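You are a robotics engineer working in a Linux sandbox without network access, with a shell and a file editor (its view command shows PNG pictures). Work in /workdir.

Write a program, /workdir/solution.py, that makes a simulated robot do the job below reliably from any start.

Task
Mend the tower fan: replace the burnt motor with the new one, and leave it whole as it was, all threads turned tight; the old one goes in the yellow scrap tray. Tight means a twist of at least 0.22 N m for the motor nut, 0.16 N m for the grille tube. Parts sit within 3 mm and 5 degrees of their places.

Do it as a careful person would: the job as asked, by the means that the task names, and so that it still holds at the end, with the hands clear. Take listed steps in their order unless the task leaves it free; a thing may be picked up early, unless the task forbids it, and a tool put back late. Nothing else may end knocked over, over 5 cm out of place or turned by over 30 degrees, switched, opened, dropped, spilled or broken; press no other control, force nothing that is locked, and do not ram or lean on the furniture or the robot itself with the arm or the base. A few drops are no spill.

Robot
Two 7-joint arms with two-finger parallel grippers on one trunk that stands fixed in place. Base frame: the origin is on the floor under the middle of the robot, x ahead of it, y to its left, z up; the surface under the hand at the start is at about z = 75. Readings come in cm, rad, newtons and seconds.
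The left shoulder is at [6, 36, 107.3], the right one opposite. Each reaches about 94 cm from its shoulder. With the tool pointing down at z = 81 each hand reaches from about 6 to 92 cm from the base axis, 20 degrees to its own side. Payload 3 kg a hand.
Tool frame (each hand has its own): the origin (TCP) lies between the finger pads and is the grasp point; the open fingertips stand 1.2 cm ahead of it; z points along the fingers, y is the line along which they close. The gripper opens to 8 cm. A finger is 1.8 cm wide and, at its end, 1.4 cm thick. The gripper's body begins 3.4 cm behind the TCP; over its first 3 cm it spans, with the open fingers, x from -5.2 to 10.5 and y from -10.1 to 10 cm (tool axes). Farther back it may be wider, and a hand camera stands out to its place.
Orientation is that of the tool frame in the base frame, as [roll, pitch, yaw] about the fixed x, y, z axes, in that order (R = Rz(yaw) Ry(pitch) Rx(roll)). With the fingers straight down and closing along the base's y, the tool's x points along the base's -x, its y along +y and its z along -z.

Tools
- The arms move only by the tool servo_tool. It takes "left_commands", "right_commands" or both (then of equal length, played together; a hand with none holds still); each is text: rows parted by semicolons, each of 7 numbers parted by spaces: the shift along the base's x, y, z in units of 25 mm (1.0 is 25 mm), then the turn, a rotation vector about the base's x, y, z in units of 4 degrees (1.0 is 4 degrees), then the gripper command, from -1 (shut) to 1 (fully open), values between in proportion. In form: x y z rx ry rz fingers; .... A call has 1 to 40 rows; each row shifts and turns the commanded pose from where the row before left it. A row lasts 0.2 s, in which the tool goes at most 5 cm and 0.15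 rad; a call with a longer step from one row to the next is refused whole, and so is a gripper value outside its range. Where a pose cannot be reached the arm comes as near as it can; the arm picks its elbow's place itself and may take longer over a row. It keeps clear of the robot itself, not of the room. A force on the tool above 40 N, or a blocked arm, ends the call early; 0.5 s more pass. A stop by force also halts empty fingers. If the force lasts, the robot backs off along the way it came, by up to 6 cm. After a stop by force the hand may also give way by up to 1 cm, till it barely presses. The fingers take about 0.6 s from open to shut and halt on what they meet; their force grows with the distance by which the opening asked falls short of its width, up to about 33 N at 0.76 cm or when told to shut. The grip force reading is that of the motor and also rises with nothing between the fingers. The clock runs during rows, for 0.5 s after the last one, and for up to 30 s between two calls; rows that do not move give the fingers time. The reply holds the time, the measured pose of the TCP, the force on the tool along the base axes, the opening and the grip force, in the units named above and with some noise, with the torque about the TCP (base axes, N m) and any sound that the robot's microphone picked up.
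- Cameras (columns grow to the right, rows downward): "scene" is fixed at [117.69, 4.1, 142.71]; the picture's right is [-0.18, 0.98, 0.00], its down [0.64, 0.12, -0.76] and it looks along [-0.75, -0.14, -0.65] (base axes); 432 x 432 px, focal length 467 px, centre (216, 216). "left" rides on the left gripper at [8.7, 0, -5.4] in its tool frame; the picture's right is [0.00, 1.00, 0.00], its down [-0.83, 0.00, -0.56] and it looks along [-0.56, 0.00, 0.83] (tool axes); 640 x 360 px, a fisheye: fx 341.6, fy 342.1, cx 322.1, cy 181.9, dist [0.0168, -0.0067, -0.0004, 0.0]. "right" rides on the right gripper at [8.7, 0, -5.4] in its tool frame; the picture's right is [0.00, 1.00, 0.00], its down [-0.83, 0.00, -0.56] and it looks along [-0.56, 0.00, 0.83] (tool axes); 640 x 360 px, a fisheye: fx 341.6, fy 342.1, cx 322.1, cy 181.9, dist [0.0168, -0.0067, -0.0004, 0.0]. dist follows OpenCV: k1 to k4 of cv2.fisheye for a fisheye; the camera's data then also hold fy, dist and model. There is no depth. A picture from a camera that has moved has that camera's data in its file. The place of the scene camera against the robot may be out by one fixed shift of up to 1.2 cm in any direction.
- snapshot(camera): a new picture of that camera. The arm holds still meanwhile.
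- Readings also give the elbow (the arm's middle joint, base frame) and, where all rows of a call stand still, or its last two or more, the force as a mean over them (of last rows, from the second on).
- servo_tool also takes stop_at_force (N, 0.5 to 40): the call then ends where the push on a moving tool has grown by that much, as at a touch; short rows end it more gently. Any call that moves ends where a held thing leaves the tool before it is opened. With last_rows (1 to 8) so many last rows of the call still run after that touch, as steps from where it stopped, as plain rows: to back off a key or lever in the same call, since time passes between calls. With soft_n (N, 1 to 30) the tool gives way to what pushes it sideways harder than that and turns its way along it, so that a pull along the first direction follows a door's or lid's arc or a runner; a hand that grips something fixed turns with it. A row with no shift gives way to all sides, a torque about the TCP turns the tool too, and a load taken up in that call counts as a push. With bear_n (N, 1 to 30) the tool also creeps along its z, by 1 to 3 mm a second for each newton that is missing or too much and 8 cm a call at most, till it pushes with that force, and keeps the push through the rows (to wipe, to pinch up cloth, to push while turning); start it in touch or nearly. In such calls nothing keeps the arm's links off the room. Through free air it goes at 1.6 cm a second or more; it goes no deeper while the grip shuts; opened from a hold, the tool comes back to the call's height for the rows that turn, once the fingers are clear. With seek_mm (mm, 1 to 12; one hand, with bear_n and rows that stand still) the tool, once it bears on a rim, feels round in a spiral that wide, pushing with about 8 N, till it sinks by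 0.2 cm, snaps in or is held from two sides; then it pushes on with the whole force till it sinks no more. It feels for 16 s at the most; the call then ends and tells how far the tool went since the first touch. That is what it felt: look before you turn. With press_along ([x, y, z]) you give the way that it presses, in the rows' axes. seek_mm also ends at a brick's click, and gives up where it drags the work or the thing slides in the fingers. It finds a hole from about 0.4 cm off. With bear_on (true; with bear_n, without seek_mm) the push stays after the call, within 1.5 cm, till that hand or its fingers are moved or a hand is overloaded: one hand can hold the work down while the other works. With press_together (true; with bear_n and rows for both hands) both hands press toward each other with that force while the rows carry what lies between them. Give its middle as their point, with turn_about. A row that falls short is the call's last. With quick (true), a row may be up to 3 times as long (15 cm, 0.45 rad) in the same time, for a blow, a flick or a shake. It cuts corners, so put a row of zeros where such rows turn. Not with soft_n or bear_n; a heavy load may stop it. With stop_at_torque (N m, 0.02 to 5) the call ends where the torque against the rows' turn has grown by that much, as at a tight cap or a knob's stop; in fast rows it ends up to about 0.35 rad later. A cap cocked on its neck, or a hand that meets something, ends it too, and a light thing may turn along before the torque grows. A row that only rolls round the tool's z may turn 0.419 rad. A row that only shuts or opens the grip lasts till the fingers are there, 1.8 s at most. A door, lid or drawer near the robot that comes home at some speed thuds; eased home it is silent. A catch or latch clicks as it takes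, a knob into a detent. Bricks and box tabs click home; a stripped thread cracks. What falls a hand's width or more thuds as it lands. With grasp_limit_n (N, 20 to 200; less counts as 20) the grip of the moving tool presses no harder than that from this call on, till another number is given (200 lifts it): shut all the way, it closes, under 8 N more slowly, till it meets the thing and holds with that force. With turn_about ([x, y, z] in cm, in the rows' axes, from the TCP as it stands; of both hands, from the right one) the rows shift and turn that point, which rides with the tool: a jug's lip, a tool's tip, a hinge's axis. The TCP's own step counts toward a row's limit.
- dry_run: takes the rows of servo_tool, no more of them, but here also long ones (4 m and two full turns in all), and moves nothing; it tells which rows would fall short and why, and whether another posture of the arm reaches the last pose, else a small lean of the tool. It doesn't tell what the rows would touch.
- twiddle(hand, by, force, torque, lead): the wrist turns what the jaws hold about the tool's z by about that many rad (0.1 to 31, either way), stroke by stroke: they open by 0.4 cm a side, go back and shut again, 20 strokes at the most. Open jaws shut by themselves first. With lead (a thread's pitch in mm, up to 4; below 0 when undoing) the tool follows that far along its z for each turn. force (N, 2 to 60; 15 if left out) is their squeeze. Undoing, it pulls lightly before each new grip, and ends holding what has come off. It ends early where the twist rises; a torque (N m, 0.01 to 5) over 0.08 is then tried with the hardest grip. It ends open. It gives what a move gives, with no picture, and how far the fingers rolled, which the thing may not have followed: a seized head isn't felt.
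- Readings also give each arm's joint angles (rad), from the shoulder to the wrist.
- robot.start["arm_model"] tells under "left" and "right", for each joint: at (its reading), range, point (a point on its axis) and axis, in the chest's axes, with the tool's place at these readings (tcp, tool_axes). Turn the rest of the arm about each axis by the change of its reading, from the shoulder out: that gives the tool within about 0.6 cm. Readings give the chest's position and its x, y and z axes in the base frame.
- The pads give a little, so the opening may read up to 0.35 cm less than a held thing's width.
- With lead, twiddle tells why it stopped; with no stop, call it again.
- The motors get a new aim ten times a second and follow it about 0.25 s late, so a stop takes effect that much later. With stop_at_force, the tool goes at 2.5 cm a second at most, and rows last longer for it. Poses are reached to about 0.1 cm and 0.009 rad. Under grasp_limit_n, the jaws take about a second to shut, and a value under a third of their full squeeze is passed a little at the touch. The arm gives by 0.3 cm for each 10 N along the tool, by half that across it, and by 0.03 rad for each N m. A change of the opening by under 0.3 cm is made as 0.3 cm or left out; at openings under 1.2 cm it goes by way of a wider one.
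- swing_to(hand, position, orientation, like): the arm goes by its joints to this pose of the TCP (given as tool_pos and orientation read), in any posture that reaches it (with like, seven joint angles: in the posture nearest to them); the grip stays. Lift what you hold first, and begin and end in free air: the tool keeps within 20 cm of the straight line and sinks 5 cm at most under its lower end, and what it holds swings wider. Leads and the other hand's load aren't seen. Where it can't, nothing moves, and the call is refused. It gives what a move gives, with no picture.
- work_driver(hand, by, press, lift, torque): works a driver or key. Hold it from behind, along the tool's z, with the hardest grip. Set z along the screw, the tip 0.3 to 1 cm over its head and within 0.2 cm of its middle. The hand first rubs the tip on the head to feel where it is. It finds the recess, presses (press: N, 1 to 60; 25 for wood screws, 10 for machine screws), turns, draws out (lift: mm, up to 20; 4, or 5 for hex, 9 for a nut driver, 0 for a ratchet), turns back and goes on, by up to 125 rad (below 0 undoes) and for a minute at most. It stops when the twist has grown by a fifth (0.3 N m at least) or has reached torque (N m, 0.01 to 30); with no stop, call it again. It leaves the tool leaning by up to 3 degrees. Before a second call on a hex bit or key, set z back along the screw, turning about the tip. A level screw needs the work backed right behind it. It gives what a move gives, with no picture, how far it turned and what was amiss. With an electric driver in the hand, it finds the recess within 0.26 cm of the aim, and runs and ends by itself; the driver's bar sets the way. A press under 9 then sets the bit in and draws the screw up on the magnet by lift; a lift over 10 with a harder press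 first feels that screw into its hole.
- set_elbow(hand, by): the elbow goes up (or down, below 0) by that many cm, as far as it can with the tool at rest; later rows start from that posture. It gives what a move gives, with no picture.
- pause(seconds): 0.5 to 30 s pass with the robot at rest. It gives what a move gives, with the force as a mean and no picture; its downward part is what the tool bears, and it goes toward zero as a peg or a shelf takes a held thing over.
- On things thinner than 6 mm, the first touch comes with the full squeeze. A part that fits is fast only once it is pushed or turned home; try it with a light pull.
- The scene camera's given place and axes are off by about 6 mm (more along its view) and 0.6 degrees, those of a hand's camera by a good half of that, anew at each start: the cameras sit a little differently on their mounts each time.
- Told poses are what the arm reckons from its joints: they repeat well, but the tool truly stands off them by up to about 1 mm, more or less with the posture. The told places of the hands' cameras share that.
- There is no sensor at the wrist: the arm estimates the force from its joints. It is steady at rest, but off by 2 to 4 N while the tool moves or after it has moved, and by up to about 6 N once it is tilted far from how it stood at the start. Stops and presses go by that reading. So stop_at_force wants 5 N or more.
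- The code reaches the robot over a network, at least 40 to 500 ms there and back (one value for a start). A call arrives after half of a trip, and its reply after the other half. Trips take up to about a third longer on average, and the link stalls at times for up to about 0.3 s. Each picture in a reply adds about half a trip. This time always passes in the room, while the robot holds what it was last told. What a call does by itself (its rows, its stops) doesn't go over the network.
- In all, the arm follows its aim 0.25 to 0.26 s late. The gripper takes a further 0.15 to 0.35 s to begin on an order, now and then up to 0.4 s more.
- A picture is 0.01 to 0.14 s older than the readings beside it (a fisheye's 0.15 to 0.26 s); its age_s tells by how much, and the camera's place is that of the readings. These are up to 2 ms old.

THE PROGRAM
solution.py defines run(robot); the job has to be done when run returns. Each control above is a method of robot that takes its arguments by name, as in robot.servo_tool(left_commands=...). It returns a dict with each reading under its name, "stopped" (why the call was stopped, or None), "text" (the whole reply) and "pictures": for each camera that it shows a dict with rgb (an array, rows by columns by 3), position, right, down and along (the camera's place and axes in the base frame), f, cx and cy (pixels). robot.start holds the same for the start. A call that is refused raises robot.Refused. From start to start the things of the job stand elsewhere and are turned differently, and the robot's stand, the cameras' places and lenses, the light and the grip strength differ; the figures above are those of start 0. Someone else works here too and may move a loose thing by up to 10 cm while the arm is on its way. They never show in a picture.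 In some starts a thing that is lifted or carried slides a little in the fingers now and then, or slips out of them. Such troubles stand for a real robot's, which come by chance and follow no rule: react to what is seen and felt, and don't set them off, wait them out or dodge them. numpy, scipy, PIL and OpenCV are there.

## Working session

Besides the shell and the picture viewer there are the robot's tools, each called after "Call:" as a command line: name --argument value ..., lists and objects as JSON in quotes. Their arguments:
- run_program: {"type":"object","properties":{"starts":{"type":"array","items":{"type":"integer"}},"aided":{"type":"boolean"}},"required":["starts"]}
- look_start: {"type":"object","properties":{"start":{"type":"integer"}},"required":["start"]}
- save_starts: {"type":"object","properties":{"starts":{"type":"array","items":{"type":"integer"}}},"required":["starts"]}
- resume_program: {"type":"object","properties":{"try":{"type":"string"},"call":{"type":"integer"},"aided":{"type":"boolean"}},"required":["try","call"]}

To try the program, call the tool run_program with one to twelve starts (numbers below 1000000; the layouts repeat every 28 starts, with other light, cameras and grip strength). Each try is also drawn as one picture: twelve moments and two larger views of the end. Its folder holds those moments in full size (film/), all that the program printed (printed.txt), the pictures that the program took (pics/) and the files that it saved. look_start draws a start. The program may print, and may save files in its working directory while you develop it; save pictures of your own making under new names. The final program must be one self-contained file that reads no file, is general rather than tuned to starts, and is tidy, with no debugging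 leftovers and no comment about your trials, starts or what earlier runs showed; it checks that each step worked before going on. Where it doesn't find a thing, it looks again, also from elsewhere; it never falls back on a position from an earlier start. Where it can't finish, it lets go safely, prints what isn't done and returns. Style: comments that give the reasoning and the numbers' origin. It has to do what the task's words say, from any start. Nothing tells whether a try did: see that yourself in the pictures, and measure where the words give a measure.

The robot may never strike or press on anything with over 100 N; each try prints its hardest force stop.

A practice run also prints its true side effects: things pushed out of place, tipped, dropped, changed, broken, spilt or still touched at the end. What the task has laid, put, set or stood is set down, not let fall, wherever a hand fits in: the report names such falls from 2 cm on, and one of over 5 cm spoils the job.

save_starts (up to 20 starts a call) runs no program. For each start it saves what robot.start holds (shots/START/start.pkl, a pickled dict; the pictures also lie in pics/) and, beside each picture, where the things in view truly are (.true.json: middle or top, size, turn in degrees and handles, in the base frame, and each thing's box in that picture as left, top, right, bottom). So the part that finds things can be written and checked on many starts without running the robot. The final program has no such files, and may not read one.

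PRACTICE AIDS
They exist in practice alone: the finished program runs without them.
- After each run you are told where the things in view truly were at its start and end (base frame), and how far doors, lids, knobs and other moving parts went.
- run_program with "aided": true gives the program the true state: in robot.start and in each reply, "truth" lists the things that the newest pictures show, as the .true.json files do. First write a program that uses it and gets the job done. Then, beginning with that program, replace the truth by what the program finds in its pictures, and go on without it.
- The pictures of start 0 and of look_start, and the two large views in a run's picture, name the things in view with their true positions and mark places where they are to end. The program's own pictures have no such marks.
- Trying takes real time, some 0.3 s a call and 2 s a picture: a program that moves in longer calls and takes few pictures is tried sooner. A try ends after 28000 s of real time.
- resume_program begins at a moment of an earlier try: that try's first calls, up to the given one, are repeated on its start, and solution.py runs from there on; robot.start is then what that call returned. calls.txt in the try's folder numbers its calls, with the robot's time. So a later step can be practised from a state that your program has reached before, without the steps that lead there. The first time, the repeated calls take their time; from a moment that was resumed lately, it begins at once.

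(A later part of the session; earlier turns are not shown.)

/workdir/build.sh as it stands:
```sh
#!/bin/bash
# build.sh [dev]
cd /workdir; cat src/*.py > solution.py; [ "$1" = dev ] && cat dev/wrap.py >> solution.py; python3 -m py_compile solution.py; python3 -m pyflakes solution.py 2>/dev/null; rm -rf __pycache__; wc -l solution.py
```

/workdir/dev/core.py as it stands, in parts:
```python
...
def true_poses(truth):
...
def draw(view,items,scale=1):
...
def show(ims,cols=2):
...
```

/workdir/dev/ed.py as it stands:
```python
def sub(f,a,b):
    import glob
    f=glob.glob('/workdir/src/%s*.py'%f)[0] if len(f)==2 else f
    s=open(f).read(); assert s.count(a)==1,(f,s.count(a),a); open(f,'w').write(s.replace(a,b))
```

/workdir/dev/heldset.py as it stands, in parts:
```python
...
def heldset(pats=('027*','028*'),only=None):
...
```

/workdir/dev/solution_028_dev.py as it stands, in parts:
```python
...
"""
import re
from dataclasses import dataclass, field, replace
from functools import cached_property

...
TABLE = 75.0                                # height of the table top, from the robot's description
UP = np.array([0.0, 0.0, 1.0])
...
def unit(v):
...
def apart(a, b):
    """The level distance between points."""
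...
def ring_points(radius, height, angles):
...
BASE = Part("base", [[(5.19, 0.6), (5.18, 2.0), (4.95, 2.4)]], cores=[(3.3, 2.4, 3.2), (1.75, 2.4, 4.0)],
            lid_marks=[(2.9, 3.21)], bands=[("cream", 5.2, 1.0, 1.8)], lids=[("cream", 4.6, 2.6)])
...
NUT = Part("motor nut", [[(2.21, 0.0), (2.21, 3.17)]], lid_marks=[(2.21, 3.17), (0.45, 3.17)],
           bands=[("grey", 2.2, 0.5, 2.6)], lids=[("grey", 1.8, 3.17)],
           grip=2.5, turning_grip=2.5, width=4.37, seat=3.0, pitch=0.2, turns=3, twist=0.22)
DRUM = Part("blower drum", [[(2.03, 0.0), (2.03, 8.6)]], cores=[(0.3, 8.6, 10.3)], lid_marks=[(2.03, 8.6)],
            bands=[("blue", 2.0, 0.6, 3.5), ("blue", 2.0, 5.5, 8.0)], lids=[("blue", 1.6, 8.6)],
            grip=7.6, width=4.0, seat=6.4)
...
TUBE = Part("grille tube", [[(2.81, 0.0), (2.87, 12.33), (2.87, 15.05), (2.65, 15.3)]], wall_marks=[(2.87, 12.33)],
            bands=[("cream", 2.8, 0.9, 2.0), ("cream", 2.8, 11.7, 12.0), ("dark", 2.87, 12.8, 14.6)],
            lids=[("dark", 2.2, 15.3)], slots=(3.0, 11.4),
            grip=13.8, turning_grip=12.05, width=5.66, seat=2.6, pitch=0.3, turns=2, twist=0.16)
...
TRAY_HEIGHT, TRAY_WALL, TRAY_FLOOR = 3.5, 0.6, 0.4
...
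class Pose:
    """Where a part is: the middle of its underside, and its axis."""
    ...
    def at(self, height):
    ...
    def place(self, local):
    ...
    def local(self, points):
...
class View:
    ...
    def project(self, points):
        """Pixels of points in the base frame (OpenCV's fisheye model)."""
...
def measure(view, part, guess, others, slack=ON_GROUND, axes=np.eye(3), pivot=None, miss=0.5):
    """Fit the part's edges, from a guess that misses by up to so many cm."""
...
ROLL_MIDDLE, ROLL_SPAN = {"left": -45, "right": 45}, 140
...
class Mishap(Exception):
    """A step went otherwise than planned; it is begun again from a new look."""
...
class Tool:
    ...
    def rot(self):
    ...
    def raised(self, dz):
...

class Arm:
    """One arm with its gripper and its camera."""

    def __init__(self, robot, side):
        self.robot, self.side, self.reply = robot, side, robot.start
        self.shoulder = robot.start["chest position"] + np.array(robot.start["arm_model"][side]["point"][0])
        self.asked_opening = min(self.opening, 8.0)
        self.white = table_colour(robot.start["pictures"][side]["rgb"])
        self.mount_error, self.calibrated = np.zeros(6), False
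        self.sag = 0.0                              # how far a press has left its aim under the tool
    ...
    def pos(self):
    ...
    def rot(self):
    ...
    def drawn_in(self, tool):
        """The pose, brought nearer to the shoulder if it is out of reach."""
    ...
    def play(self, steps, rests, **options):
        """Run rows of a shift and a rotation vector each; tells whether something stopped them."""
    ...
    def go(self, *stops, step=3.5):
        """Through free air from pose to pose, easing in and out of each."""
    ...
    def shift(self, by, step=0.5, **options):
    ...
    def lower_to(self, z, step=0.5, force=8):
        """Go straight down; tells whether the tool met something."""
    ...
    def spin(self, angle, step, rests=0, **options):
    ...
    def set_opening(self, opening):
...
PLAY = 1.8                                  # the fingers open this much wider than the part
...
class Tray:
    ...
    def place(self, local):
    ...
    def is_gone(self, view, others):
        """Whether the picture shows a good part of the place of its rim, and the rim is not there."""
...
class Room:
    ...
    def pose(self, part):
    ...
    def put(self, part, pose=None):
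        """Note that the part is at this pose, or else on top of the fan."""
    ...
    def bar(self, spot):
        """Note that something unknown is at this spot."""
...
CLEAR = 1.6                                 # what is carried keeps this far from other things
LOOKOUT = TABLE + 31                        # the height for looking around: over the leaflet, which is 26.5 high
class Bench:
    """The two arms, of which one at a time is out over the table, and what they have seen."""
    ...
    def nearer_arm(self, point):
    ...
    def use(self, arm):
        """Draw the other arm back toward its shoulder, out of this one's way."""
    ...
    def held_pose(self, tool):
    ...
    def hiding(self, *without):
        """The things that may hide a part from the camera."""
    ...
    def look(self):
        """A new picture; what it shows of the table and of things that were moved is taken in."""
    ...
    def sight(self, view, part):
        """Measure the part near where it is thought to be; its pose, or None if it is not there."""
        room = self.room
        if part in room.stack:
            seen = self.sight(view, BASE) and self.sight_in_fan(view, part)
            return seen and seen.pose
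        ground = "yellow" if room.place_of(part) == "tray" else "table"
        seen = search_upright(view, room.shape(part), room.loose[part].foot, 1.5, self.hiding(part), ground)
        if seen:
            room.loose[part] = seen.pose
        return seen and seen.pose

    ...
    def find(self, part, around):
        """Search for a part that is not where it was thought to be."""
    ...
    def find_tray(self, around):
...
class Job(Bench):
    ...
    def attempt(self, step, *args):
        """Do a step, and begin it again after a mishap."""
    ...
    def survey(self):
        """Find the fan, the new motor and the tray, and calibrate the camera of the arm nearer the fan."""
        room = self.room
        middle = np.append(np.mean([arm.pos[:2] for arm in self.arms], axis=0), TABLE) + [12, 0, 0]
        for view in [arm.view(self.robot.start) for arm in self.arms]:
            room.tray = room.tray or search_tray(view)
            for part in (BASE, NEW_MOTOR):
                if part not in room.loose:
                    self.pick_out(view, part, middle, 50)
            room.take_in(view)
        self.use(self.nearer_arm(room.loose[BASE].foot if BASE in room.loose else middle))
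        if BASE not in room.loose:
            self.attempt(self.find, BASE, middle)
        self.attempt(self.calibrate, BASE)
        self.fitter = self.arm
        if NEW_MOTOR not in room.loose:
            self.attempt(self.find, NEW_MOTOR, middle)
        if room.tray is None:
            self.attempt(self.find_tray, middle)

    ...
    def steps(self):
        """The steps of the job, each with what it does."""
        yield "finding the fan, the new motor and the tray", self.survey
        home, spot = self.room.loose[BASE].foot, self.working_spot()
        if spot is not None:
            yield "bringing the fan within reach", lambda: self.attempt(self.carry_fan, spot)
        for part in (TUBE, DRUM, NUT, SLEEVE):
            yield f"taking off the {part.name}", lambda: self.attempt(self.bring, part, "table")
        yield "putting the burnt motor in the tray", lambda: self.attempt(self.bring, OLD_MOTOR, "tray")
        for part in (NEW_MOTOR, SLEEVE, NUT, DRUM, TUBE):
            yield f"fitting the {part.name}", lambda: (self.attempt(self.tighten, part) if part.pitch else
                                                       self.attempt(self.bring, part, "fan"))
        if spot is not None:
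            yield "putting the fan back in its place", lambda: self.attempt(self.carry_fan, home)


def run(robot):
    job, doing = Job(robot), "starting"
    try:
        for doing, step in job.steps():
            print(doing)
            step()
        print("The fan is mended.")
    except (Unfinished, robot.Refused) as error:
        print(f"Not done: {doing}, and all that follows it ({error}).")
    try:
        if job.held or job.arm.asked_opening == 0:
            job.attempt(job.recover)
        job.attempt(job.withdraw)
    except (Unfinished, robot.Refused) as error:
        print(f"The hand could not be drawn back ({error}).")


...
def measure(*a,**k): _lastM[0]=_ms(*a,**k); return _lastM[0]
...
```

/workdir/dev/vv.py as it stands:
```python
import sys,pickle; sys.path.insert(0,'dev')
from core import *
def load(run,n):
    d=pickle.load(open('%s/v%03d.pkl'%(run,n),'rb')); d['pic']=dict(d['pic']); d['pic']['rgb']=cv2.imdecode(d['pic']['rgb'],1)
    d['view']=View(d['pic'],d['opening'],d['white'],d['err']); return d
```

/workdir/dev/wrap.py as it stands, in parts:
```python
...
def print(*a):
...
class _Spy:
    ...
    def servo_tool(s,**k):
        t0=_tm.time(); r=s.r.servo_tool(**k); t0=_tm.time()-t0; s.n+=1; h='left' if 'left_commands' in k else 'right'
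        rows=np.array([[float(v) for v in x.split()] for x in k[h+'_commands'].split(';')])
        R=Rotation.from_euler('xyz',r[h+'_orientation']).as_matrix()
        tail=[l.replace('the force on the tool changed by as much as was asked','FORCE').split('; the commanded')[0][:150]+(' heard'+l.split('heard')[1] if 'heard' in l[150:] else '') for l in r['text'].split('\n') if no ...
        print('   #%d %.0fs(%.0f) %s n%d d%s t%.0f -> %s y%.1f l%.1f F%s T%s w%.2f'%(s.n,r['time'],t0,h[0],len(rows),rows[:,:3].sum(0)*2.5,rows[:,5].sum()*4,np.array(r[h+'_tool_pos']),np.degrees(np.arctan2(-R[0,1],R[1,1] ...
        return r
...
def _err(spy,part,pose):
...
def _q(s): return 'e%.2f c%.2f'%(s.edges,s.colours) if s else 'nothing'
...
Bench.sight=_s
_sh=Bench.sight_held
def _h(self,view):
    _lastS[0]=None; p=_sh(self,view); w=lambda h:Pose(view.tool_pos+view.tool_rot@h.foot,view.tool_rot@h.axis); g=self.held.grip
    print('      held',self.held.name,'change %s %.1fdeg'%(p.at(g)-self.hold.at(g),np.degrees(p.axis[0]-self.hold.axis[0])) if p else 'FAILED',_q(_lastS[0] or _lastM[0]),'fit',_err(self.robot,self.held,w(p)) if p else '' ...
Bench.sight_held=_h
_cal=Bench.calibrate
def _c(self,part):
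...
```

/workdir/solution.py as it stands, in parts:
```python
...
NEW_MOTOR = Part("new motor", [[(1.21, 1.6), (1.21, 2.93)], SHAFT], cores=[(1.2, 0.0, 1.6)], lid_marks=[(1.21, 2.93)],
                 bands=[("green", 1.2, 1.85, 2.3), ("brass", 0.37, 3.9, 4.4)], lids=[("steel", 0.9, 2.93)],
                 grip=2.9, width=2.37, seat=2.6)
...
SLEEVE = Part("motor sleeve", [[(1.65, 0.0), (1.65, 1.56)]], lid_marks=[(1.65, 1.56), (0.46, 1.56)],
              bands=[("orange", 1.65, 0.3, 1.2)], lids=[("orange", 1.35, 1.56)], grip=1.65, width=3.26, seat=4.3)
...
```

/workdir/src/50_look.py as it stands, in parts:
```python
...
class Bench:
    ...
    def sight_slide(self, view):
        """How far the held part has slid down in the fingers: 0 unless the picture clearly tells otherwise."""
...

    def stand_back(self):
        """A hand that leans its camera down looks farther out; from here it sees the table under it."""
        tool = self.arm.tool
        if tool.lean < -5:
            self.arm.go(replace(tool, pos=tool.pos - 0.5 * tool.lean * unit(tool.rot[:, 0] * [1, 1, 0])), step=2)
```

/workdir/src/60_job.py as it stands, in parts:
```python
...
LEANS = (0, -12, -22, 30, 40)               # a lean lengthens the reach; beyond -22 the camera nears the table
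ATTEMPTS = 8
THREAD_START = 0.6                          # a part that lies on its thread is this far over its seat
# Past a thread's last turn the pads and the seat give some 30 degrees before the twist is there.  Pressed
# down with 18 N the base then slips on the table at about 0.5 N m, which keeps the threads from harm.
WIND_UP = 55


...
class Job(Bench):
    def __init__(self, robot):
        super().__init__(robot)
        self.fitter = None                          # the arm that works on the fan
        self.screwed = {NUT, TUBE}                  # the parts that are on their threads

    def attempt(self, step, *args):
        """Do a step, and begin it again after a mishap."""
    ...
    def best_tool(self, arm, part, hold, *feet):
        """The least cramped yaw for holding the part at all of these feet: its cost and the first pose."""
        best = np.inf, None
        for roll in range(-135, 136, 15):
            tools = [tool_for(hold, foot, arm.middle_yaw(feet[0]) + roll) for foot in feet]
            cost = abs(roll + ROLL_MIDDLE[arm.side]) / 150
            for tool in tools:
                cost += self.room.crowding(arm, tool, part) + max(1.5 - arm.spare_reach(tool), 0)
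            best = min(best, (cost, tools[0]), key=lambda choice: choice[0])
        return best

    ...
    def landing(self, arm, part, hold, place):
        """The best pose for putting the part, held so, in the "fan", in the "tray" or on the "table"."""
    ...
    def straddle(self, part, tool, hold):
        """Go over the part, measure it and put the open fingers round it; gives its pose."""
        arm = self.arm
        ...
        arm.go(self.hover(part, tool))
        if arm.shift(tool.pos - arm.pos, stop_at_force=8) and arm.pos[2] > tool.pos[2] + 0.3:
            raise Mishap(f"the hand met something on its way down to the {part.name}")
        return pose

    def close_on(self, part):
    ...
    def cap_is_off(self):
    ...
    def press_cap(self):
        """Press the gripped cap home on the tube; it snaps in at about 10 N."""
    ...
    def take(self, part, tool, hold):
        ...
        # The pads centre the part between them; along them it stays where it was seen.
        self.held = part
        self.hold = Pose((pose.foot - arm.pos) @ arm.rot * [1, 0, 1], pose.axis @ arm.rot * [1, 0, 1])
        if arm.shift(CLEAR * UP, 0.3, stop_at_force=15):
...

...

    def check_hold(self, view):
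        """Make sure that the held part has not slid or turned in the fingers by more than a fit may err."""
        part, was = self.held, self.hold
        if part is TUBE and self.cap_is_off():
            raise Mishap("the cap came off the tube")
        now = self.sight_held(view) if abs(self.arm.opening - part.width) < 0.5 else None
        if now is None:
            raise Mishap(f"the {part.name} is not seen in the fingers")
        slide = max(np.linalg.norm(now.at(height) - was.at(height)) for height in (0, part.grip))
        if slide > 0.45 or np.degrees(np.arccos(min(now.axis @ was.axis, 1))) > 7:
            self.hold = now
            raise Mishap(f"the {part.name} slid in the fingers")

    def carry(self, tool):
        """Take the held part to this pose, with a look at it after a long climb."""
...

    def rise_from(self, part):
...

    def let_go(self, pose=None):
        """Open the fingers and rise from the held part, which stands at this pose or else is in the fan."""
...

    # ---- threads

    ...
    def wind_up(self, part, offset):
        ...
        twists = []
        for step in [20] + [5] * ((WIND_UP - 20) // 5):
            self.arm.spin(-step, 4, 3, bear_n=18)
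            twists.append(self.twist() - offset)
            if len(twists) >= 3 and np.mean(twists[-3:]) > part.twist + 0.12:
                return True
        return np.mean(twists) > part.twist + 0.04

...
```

```bash
cd /workdir && python3 - <<'E'
import sys; sys.path.insert(0,'dev')
from ed import sub
# ---- arms
sub('30','''class Arm:
    """One arm''','''def stood_back(tool):
    """A hand that leans its camera down looks farther out; from this pose it sees what is under the tool."""
    return replace(tool, pos=tool.pos - 0.5 * min(tool.lean, 0) * unit(tool.rot[:, 0] * [1, 1, 0]))


class Arm:
    """One arm''')
sub('50','''
    def stand_back(self):
        """A hand that leans its camera down looks farther out; from here it sees the table under it."""
        tool = self.arm.tool
        if tool.lean < -5:
            self.arm.go(replace(tool, pos=tool.pos - 0.5 * tool.lean * unit(tool.rot[:, 0] * [1, 1, 0])), step=2)
''','''

''')
sub('50','''        if part in room.stack:
            self.stand_back()
''','''        if part in room.stack and self.arm.tool.lean < -5:
            self.arm.go(stood_back(self.arm.tool), step=2)
''')
# ---- job
sub('60','''# Past a thread's last turn the pads and the seat give some 30 degrees before the twist is there.  Pressed
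# down with 18 N the base then slips on the table at about 0.5 N m, which keeps the threads from harm.
WIND_UP = 55
''','''# Past a thread's last turn the pads and the seat give 10 to 30 degrees before the twist is there.  Pressed
# down with 18 N the base then slips on the table at about 0.5 N m, which keeps the threads from harm.
WIND_UP = 45
''')
sub('60','''        self.screwed = {NUT, TUBE}                  # the parts that are on their threads
''','''        self.screwed = {NUT, TUBE}                  # the parts that are on their threads
        self.taken_from = None                      # where the held part stood
''')
sub('60','''            cost = abs(roll + ROLL_MIDDLE[arm.side]) / 150
''','''            cost = abs(roll + ROLL_MIDDLE[arm.side]) / 150
            if self.held:                           # turning a leaning hand swings the whole forearm round
                cost += abs(tools[0].lean * (tools[0].yaw - arm.tool.yaw)) / 2000
''')
sub('60','''        if arm.shift(tool.pos - arm.pos, stop_at_force=8) and arm.pos[2] > tool.pos[2] + 0.3:
            raise Mishap(f"the hand met something on its way down to the {part.name}")
''','''        arm.shift(tool.pos - arm.pos, stop_at_force=8)
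        if np.linalg.norm(arm.pos - tool.pos) > 0.35:
            raise Mishap(f"the hand did not get down round the {part.name}")
''')
sub('60','''        self.held = part
        self.hold = Pose(''','''        self.held, self.taken_from = part, pose.foot
        self.hold = Pose(''')
a=open('src/60_job.py').read()
i=a.index('    def check_hold'); j=a.index('    def carry(self')
a=a[:i]+'''    def check_hold(self, view):
        """Make sure that the held part has not slid in the fingers by more than a fit may err."""
        part = self.held
        if part is TUBE and self.cap_is_off():
            raise Mishap("the cap came off the tube")
        slide = part.slide_room if self.arm.opening < part.width - 0.5 else self.sight_slide(view)
        if slide > self.slid + 0.45:
            self.slid = slide
            raise Mishap(f"the {part.name} slid in the fingers")

'''+a[j:]
i=a.index('    def let_go'); j=a.index('    # ---- threads')
a=a[:i]+'''    def let_go(self, foot=None):
        """Open the fingers and rise from the held part, which stands on this foot or else is in the fan."""
        part, self.held, self.slid = self.held, None, 0.0
        self.room.put(part, None if foot is None else Pose(foot))
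        self.rise_from(part)

    def touch_down(self, ground):
        """Lower the held part until it stands; gives how far over this ground it seems to be then."""
        arm = self.arm
        level = arm.pos[2] - (self.held_pose(arm.tool).foot[2] - ground)
        if not arm.lower_to(level + 0.7):
            arm.lower_to(level - self.slid - 0.7, 0.12, 5)
        return arm.pos[2] - level

    def set_down(self, place):
        """Stand the held part in the "tray" or on the "table"."""
        arm, room, part = self.arm, self.room, self.held
        tool = self.landing(arm, part, self.hold, place)[1]
        if tool is None:
            raise Mishap(f"there is no room for the {part.name} in the {place}")
        self.carry(tool.raised(self.slid + CLEAR + (TRAY_HEIGHT - TRAY_FLOOR) * (place == "tray")))
        tray, view = room.tray, self.look()
        self.check_hold(view)
        if place == "tray" and tray.is_gone(view, self.hiding()):
            if room.tray is tray:
                self.find_tray(tray.centre)
            return self.set_down(place)
        foot = np.append(self.held_pose(arm.tool).foot[:2], TABLE + TRAY_FLOOR * (place == "tray"))
        early = self.touch_down(foot[2])
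        if early > 1.4:
            # No thing here is lower than that.  Either one is in the way, or the part has slid unseen.
            room.bar(foot)
            self.slid += early
            raise Mishap(f"the {part.name} met something too early")
        return self.let_go(foot)

    def insert(self):
        """Put the held part in its place on the fan; a threaded part stays where its thread begins."""
        arm, room, part = self.arm, self.room, self.held
        tool = self.landing(arm, part, self.hold, "fan")[1]
        if tool is None:
            raise Mishap(f"the hand has no room to put the {part.name} in")
        top = room.top()
        self.carry(stood_back(tool.raised(top + CLEAR - TABLE - part.seat)))
        view = self.look()
        self.check_hold(view)
        base = self.sight(view, BASE)
        if base is None or apart(base.foot, self.held_pose(tool).foot) > 1.5:
            raise Mishap("the base is not where it was expected")

        def way_to(height):
            return np.append(base.foot[:2], height) - arm.pos - arm.rot @ self.hold.foot

        rest = TABLE + part.seat + THREAD_START * bool(part.pitch)
        arm.go(replace(arm.tool, pos=arm.pos + way_to(top + CLEAR)), step=1.5)
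        # The last bit before each stop is a call of its own, which takes out what the arm has drifted.
        for height, step in [(top + 0.4, 0.3), (rest + 2, 0.5), (rest + 1.9, 0.2), (rest - 0.4, 0.15)]:
            if way_to(height)[2] < 0 and arm.shift(way_to(height), step, stop_at_force=6):
                break
        for options in ({"bear_n": 7}, {"bear_n": 9, "seek_mm": 3}):
            if way_to(rest)[2] < -0.4:
                arm.play([], 8, press_along=[0, 0, -1], **options)
        if way_to(rest)[2] < -0.4:
            arm.shift((top + CLEAR - self.held_pose(arm.tool).foot[2]) * UP)
            raise Mishap(f"the {part.name} does not go in")
        self.let_go()

    def put_under_hand(self):
        """Lower the held part where it is, on the fan or on the table, and let go of it."""
        part, foot = self.held, self.held_pose(self.arm.tool).foot
        on_fan = apart(foot, self.room.loose[BASE].foot) < 1.5
        if self.arm.opening > EMPTY:
            self.touch_down(TABLE + (part.seat + THREAD_START * bool(part.pitch)) * on_fan)
            if part is TUBE and self.cap_is_off():
                self.press_cap()
        self.let_go(None if on_fan else np.append(foot[:2], TABLE))

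    def recover(self):
        """After a mishap: put down what is still held, and free the hand."""
        arm, room, part = self.arm, self.room, self.held
        if part is None:
            arm.set_opening(max(arm.asked_opening, arm.opening + PLAY))
            if arm.pos[2] < LOOKOUT - 8:
                arm.go(arm.drawn_in(arm.tool.raised(7)), step=1.5)
            return
        arm.set_opening(0)
        foot = self.held_pose(arm.tool).foot
        if arm.opening <= EMPTY:
            self.put_under_hand()
            self.find(part, foot)
        elif (foot[2] < room.top() + 0.5 if apart(foot, room.loose[BASE].foot) < 1.5 else
              apart(foot, self.taken_from) < 0.5) or part is TUBE and self.cap_is_off():
            self.put_under_hand()
        else:
            self.set_down("table")

'''+a[j:]
a=a.replace('''ATTEMPTS = 8
''','''ATTEMPTS = 8
EMPTY = 0.15                                # shut fingers that read less than this hold not even a pin
''')
open('src/60_job.py','w').write(a)
sub('60','''        for step in [20] + [5] * ((WIND_UP - 20) // 5):
            self.arm.spin(-step, 4, 3, bear_n=18)
''','''        for _ in range(WIND_UP // 5):
            self.arm.spin(-5, 4, 3, bear_n=18)
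''')
sub('60','return np.mean(twists) > part.twist + 0.04','return np.mean(twists[-6:]) > part.twist + 0.04')
sub('dev/wrap.py','''_sh=Bench.sight_held
def _h(self,view):
    _lastS[0]=None; p=_sh(self,view); w=lambda h:Pose(view.tool_pos+view.tool_rot@h.foot,view.tool_rot@h.axis); g=self.held.grip
    print('      held',self.held.name,'change %s %.1fdeg'%(p.at(g)-self.hold.at(g),np.degrees(p.axis[0]-self.hold.axis[0])) if p else 'FAILED',_q(_lastS[0] or _lastM[0]),'fit',_err(self.robot,self.held,w(p)) if p else '','nominal',_err(self.robot,self.held,w(self.hold))); return p
Bench.sight_held=_h
''','''_sh=Bench.sight_slide
def _h(self,view):
    _lastS[0]=None; p=_sh(self,view); w=lambda h:Pose(view.tool_pos+view.tool_rot@h.foot,view.tool_rot@h.axis)
    print('      held',self.held.name,'slide %.2f'%p,'best other',_q(_lastS[0]),'nominal',_err(self.robot,self.held,w(self.hold))); return p
Bench.sight_slide=_h
''')
sub('dev/wrap.py',"('left_','right_','chest','time','stops so')","('left_','right_','chest','time','stops so','head pan')")
E
grep -n "head pan" runs/028_start9/log.txt | head -2 | cut -c1-400; sed -n 140,175p src/60_job.py
```

```text
        return pose

    def close_on(self, part):
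        self.arm.set_opening(0)
        if abs(self.arm.opening - part.width) > 0.3:
            raise Mishap(f"the fingers closed to {self.arm.opening:.1f} cm, not on the {part.name}")

    def cap_is_off(self):
        return self.fitter.sounds[-1:] == ["pop"]

    def press_cap(self):
        """Press the gripped cap home on the tube; it snaps in at about 10 N."""
        self.arm.play([], 12, bear_n=20)
        self.arm.sounds.clear()

    def take(self, part, tool, hold):
        """Grip the part and lift it a little."""
        arm, room = self.arm, self.room
        pose = self.straddle(part, tool, hold)
        self.close_on(part)
        if part is TUBE and self.cap_is_off():
            self.press_cap()
        from_fan = part in room.stack
        room.remove(part)
        # The pads centre the part between them; along them it stays where it was seen.
        self.held, self.taken_from = part, pose.foot
        self.hold = Pose((pose.foot - arm.pos) @ arm.rot * [1, 0, 1], pose.axis @ arm.rot * [1, 0, 1])
        if arm.shift(CLEAR * UP, 0.3, stop_at_force=15):
            raise Mishap(f"the {part.name} is stuck")
        view = self.look()
        if from_fan and part.pitch and (self.cap_is_off() or self.base_is_lifted(view)):
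            self.screwed.add(part)
            raise Mishap(f"the {part.name} is still on its thread")
        self.check_hold(view)

    def base_is_lifted(self, view):
```

```bash
cd /workdir && python3 - <<'E'
import sys; sys.path.insert(0,'dev')
from ed import sub
sub('60','''        # The last bit before each stop is a call of its own, which takes out what the arm has drifted.
        for height, step in [(top + 0.4, 0.3), (rest + 2, 0.5), (rest + 1.9, 0.2), (rest - 0.4, 0.15)]:
            if way_to(height)[2] < 0 and arm.shift(way_to(height), step, stop_at_force=6):
                break
''','''        # Each stage aims anew, which takes out what the arm has drifted in the one before.
        for height, step in [(top + 0.4, 0.3), (rest + 2, 0.5), (rest + 1.9, 0.2)]:
            if way_to(height)[2] < 0 and arm.shift(way_to(height), step, stop_at_force=6):
                break
        arm.shift(way_to(rest - 0.4), 0.15, stop_at_force=6)
''')
sub('60','''        if not arm.lower_to(level + 0.7):
            arm.lower_to(level - self.slid - 0.7, 0.12, 5)
''','''        if arm.pos[2] > level + 0.7:
            arm.lower_to(level + 0.7)
        arm.lower_to(level - self.slid - 0.7, 0.12, 5)
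''')
sub('60','''        self.use(self.nearer_arm(room.loose[BASE].foot if BASE in room.loose else middle))
''','''        self.attempt(self.use, self.nearer_arm(room.loose[BASE].foot if BASE in room.loose else middle))
''')
sub('60','''            yield "putting the fan back in its place", lambda: self.attempt(self.carry_fan, home)
''','''            yield "putting the fan back in its place", lambda: self.attempt(self.carry_fan, home)

    def leave(self):
        """Put down what is still held, if need be right where it is, and draw the hand back."""
        if self.held or self.arm.asked_opening == 0:
            with suppress(Unfinished):
                self.attempt(self.recover)
        if self.held:
            self.put_under_hand()
        self.attempt(self.withdraw)
''')
sub('60','''        if job.held or job.arm.asked_opening == 0:
            job.attempt(job.recover)
        job.attempt(job.withdraw)
    except (Unfinished, robot.Refused) as error:''','''        job.leave()
    except (Mishap, Unfinished, robot.Refused) as error:''')
sub('00','import re\n','import re\nfrom contextlib import suppress\n')
E
./build.sh dev
cat > dev/t6.py <<'E'
from heldset import *
data=list(heldset(('028*',),'drum'))
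print(len(data))
ims=[]
for n,p,h,v in data[::5][:4]:
    w=Pose(v.tool_pos+v.tool_rot@h.foot,v.tool_rot@h.axis)
    ims.append(draw(v,[(p,w,{})],2)[0:620,340:940]); print(n)
show(ims,2)
E
python3 dev/t6.py
```

```text
1624 solution.py
31
028_start10:063
028_start14:063
028_start16:076
028_start17:064
```

View /workdir/v/a.png

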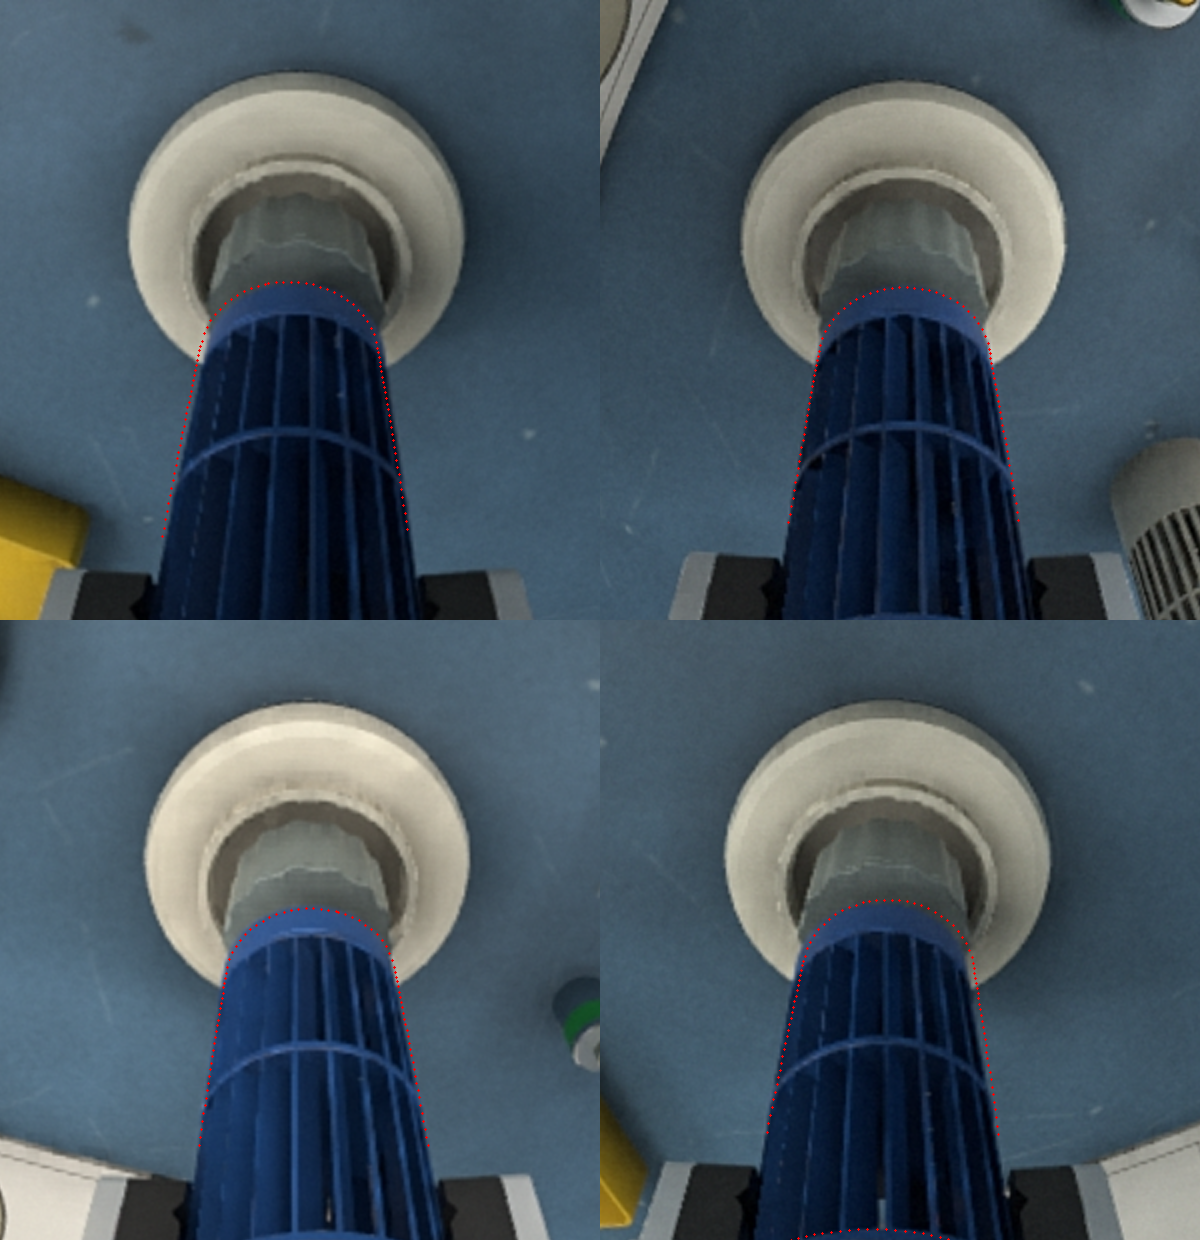

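```bash
cd /workdir && cat > dev/t7.py <<'E'
from heldset import *
data=list(heldset(('028*',),'drum'))
zs=np.arange(-0.5,9,0.05); prof=[]
for n,p,h,v in data:
    w=Pose(v.tool_pos+v.tool_rot@h.foot,v.tool_rot@h.axis)
    e=w.local(v.eye); a0=np.arctan2(e[1],e[0])
    ang=a0+np.linspace(-.7,.7,41)
    px=np.array([v.project(w.place(ring_points(2.03,z,ang))) for z in zs]).astype(np.float32)
    im=cv2.remap(v.smooth,px,None,cv2.INTER_LINEAR).mean(2).mean(1); prof.append(im/im[20:160].mean())
m=np.mean(prof,0); g=np.gradient(m)
for z,a,b in zip(zs,m,g):
    if abs(b)>0.012: print('%.2f %.3f %.3f'%(z,a,b))
E
python3 dev/t7.py
```

```text
1.10 1.338 -0.015
1.15 1.319 -0.023
1.20 1.292 -0.032
1.25 1.256 -0.038
1.30 1.216 -0.040
1.35 1.175 -0.039
1.40 1.138 -0.035
1.45 1.106 -0.028
1.50 1.082 -0.021
1.55 1.064 -0.016
1.60 1.049 -0.014
1.65 1.036 -0.014
1.70 1.022 -0.014
1.75 1.007 -0.015
1.80 0.993 -0.014
1.85 0.979 -0.012
4.50 0.936 0.013
4.55 0.955 0.025
4.60 0.987 0.036
4.65 1.027 0.042
4.70 1.071 0.045
4.75 1.118 0.041
4.80 1.154 0.021
4.90 1.143 -0.021
4.95 1.119 -0.028
5.00 1.087 -0.035
5.05 1.049 -0.035
5.10 1.018 -0.024
5.15 1.001 -0.014
5.20 0.990 -0.014
5.25 0.974 -0.019
5.30 0.953 -0.019
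5.35 0.935 -0.015
8.35 0.891 0.016
8.40 0.923 0.048
8.45 0.988 0.058
8.50 1.038 0.051
8.55 1.089 0.059
8.60 1.156 0.051
8.65 1.192 0.025
8.70 1.207 0.022
8.75 1.235 0.021
8.90 1.226 -0.012
```

```bash
cd /workdir && cat > dev/t8.py <<'E'
from heldset import *
import multiprocessing as mp
class B(Bench):
    def __init__(s): pass
data=list(heldset(('027*','028*'),'drum'))
# free-standing / in-fan drum views
free=[]
for run in sorted(glob.glob('runs/02[78]*')):
    for f in sorted(glob.glob(run+'/v*.pkl')):
        raw=pickle.load(open(f,'rb'))
        if raw['held']: continue
        T=true_poses(raw['truth'])
        if DRUM not in T or 'grille tube' in raw['stack']: continue
        t=[t for t in raw['truth'] if t['name']=='blower drum'][0]
        if t.get('tilt',0)>2: continue
        d=load(run,int(f[-7:-4])); v=d['view']
        if apart(v.tool_pos,T[DRUM].foot)<3: free.append((v,T))
print(len(data),len(free))
def one(marks):
    DRUM.wall_marks=marks; out=[]
    b=B(); b.held=DRUM; R=[]
    for n,p,hold,v in data:
        r=[]
        for s in (0,.6,1,1.8):
            b.hold=Pose(hold.foot+s*hold.axis,hold.axis); r.append(b.sight_slide(v))
        R.append(r)
    R=np.array(R); out.append('false %d missed %s med %s'%((R[:,0]>.3).sum(),(R[:,1:]<.45).mean(0),[np.percentile(R[R[:,i]>.45,i],[0,50,100]) for i in (2,3)]))
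    E=[];S=[]
    for v,T in free:
        o={p:q for p,q in T.items() if p is not DRUM}
        s=measure(v,DRUM,Pose(T[DRUM].foot+[.1,.1,0]),o); E.append(s.edges); S.append(np.linalg.norm(s.pose.foot-T[DRUM].foot))
    out.append('edges %s err %s'%(np.percentile(E,[0,10,50]),np.percentile(S,[50,90,100])))
    return marks,out
with mp.Pool(2) as P:
    for r in P.map(one,[[],[(2.03,1.3)],[(2.03,1.3),(2.03,4.67)],[(2.03,1.3),(2.03,4.67),(2.03,5.0)]]): print(r)
E
time python3 dev/t8.py
```

```text
51 41
([], ['false 0 missed [0.39 0.43 0.71] med [array([0.79, 1.05, 1.23]), array([1.65, 1.82, 2.03])]', 'edges [0.7  0.77 0.84] err [0.12 0.22 0.33]'])
([(2.03, 1.3)], ['false 0 missed [0.59 0.18 0.24] med [array([0.79, 1.04, 1.24]), array([1.55, 1.82, 2.03])]', 'edges [0.71 0.82 0.89] err [0.12 0.2  0.26]'])
([(2.03, 1.3), (2.03, 4.67)], ['false 0 missed [0.47 0.04 0.04] med [array([0.73, 1.01, 1.26]), array([1.48, 1.81, 2.05])]', 'edges [0.75 0.85 0.89] err [0.12 0.21 0.26]'])
([(2.03, 1.3), (2.03, 4.67), (2.03, 5.0)], ['false 0 missed [0.33 0.   0.02] med [array([0.63, 1.06, 1.24]), array([1.42, 1.86, 2.04])]', 'edges [0.76 0.85 0.9 ] err [0.13 0.19 0.27]'])
real	0m43.867s
user	1m16.198s
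sys	0m0.832s
```

```bash
cd /workdir && python3 - <<'E'
import sys; sys.path.insert(0,'dev')
from ed import sub
sub('10','''cores=[(0.3, 8.6, 10.3)], lid_marks=[(2.03, 8.6)],
''','''cores=[(0.3, 8.6, 10.3)],
            wall_marks=[(2.03, 1.3), (2.03, 4.67), (2.03, 5.0)], lid_marks=[(2.03, 8.6)],
''')
E
./build.sh dev; python3 - <<'E'
exec(open('/workdir/solution.py').read().split('# ================= development')[0])
print('ok', DRUM.slide_room, TUBE.slide_room, NUT.slide_room, SLEEVE.slide_room, NEW_MOTOR.slide_room)
E
```

```text
1625 solution.py
ok 2.3 2.8 1.97 1.2100000000000002 1.3300000000000003
```

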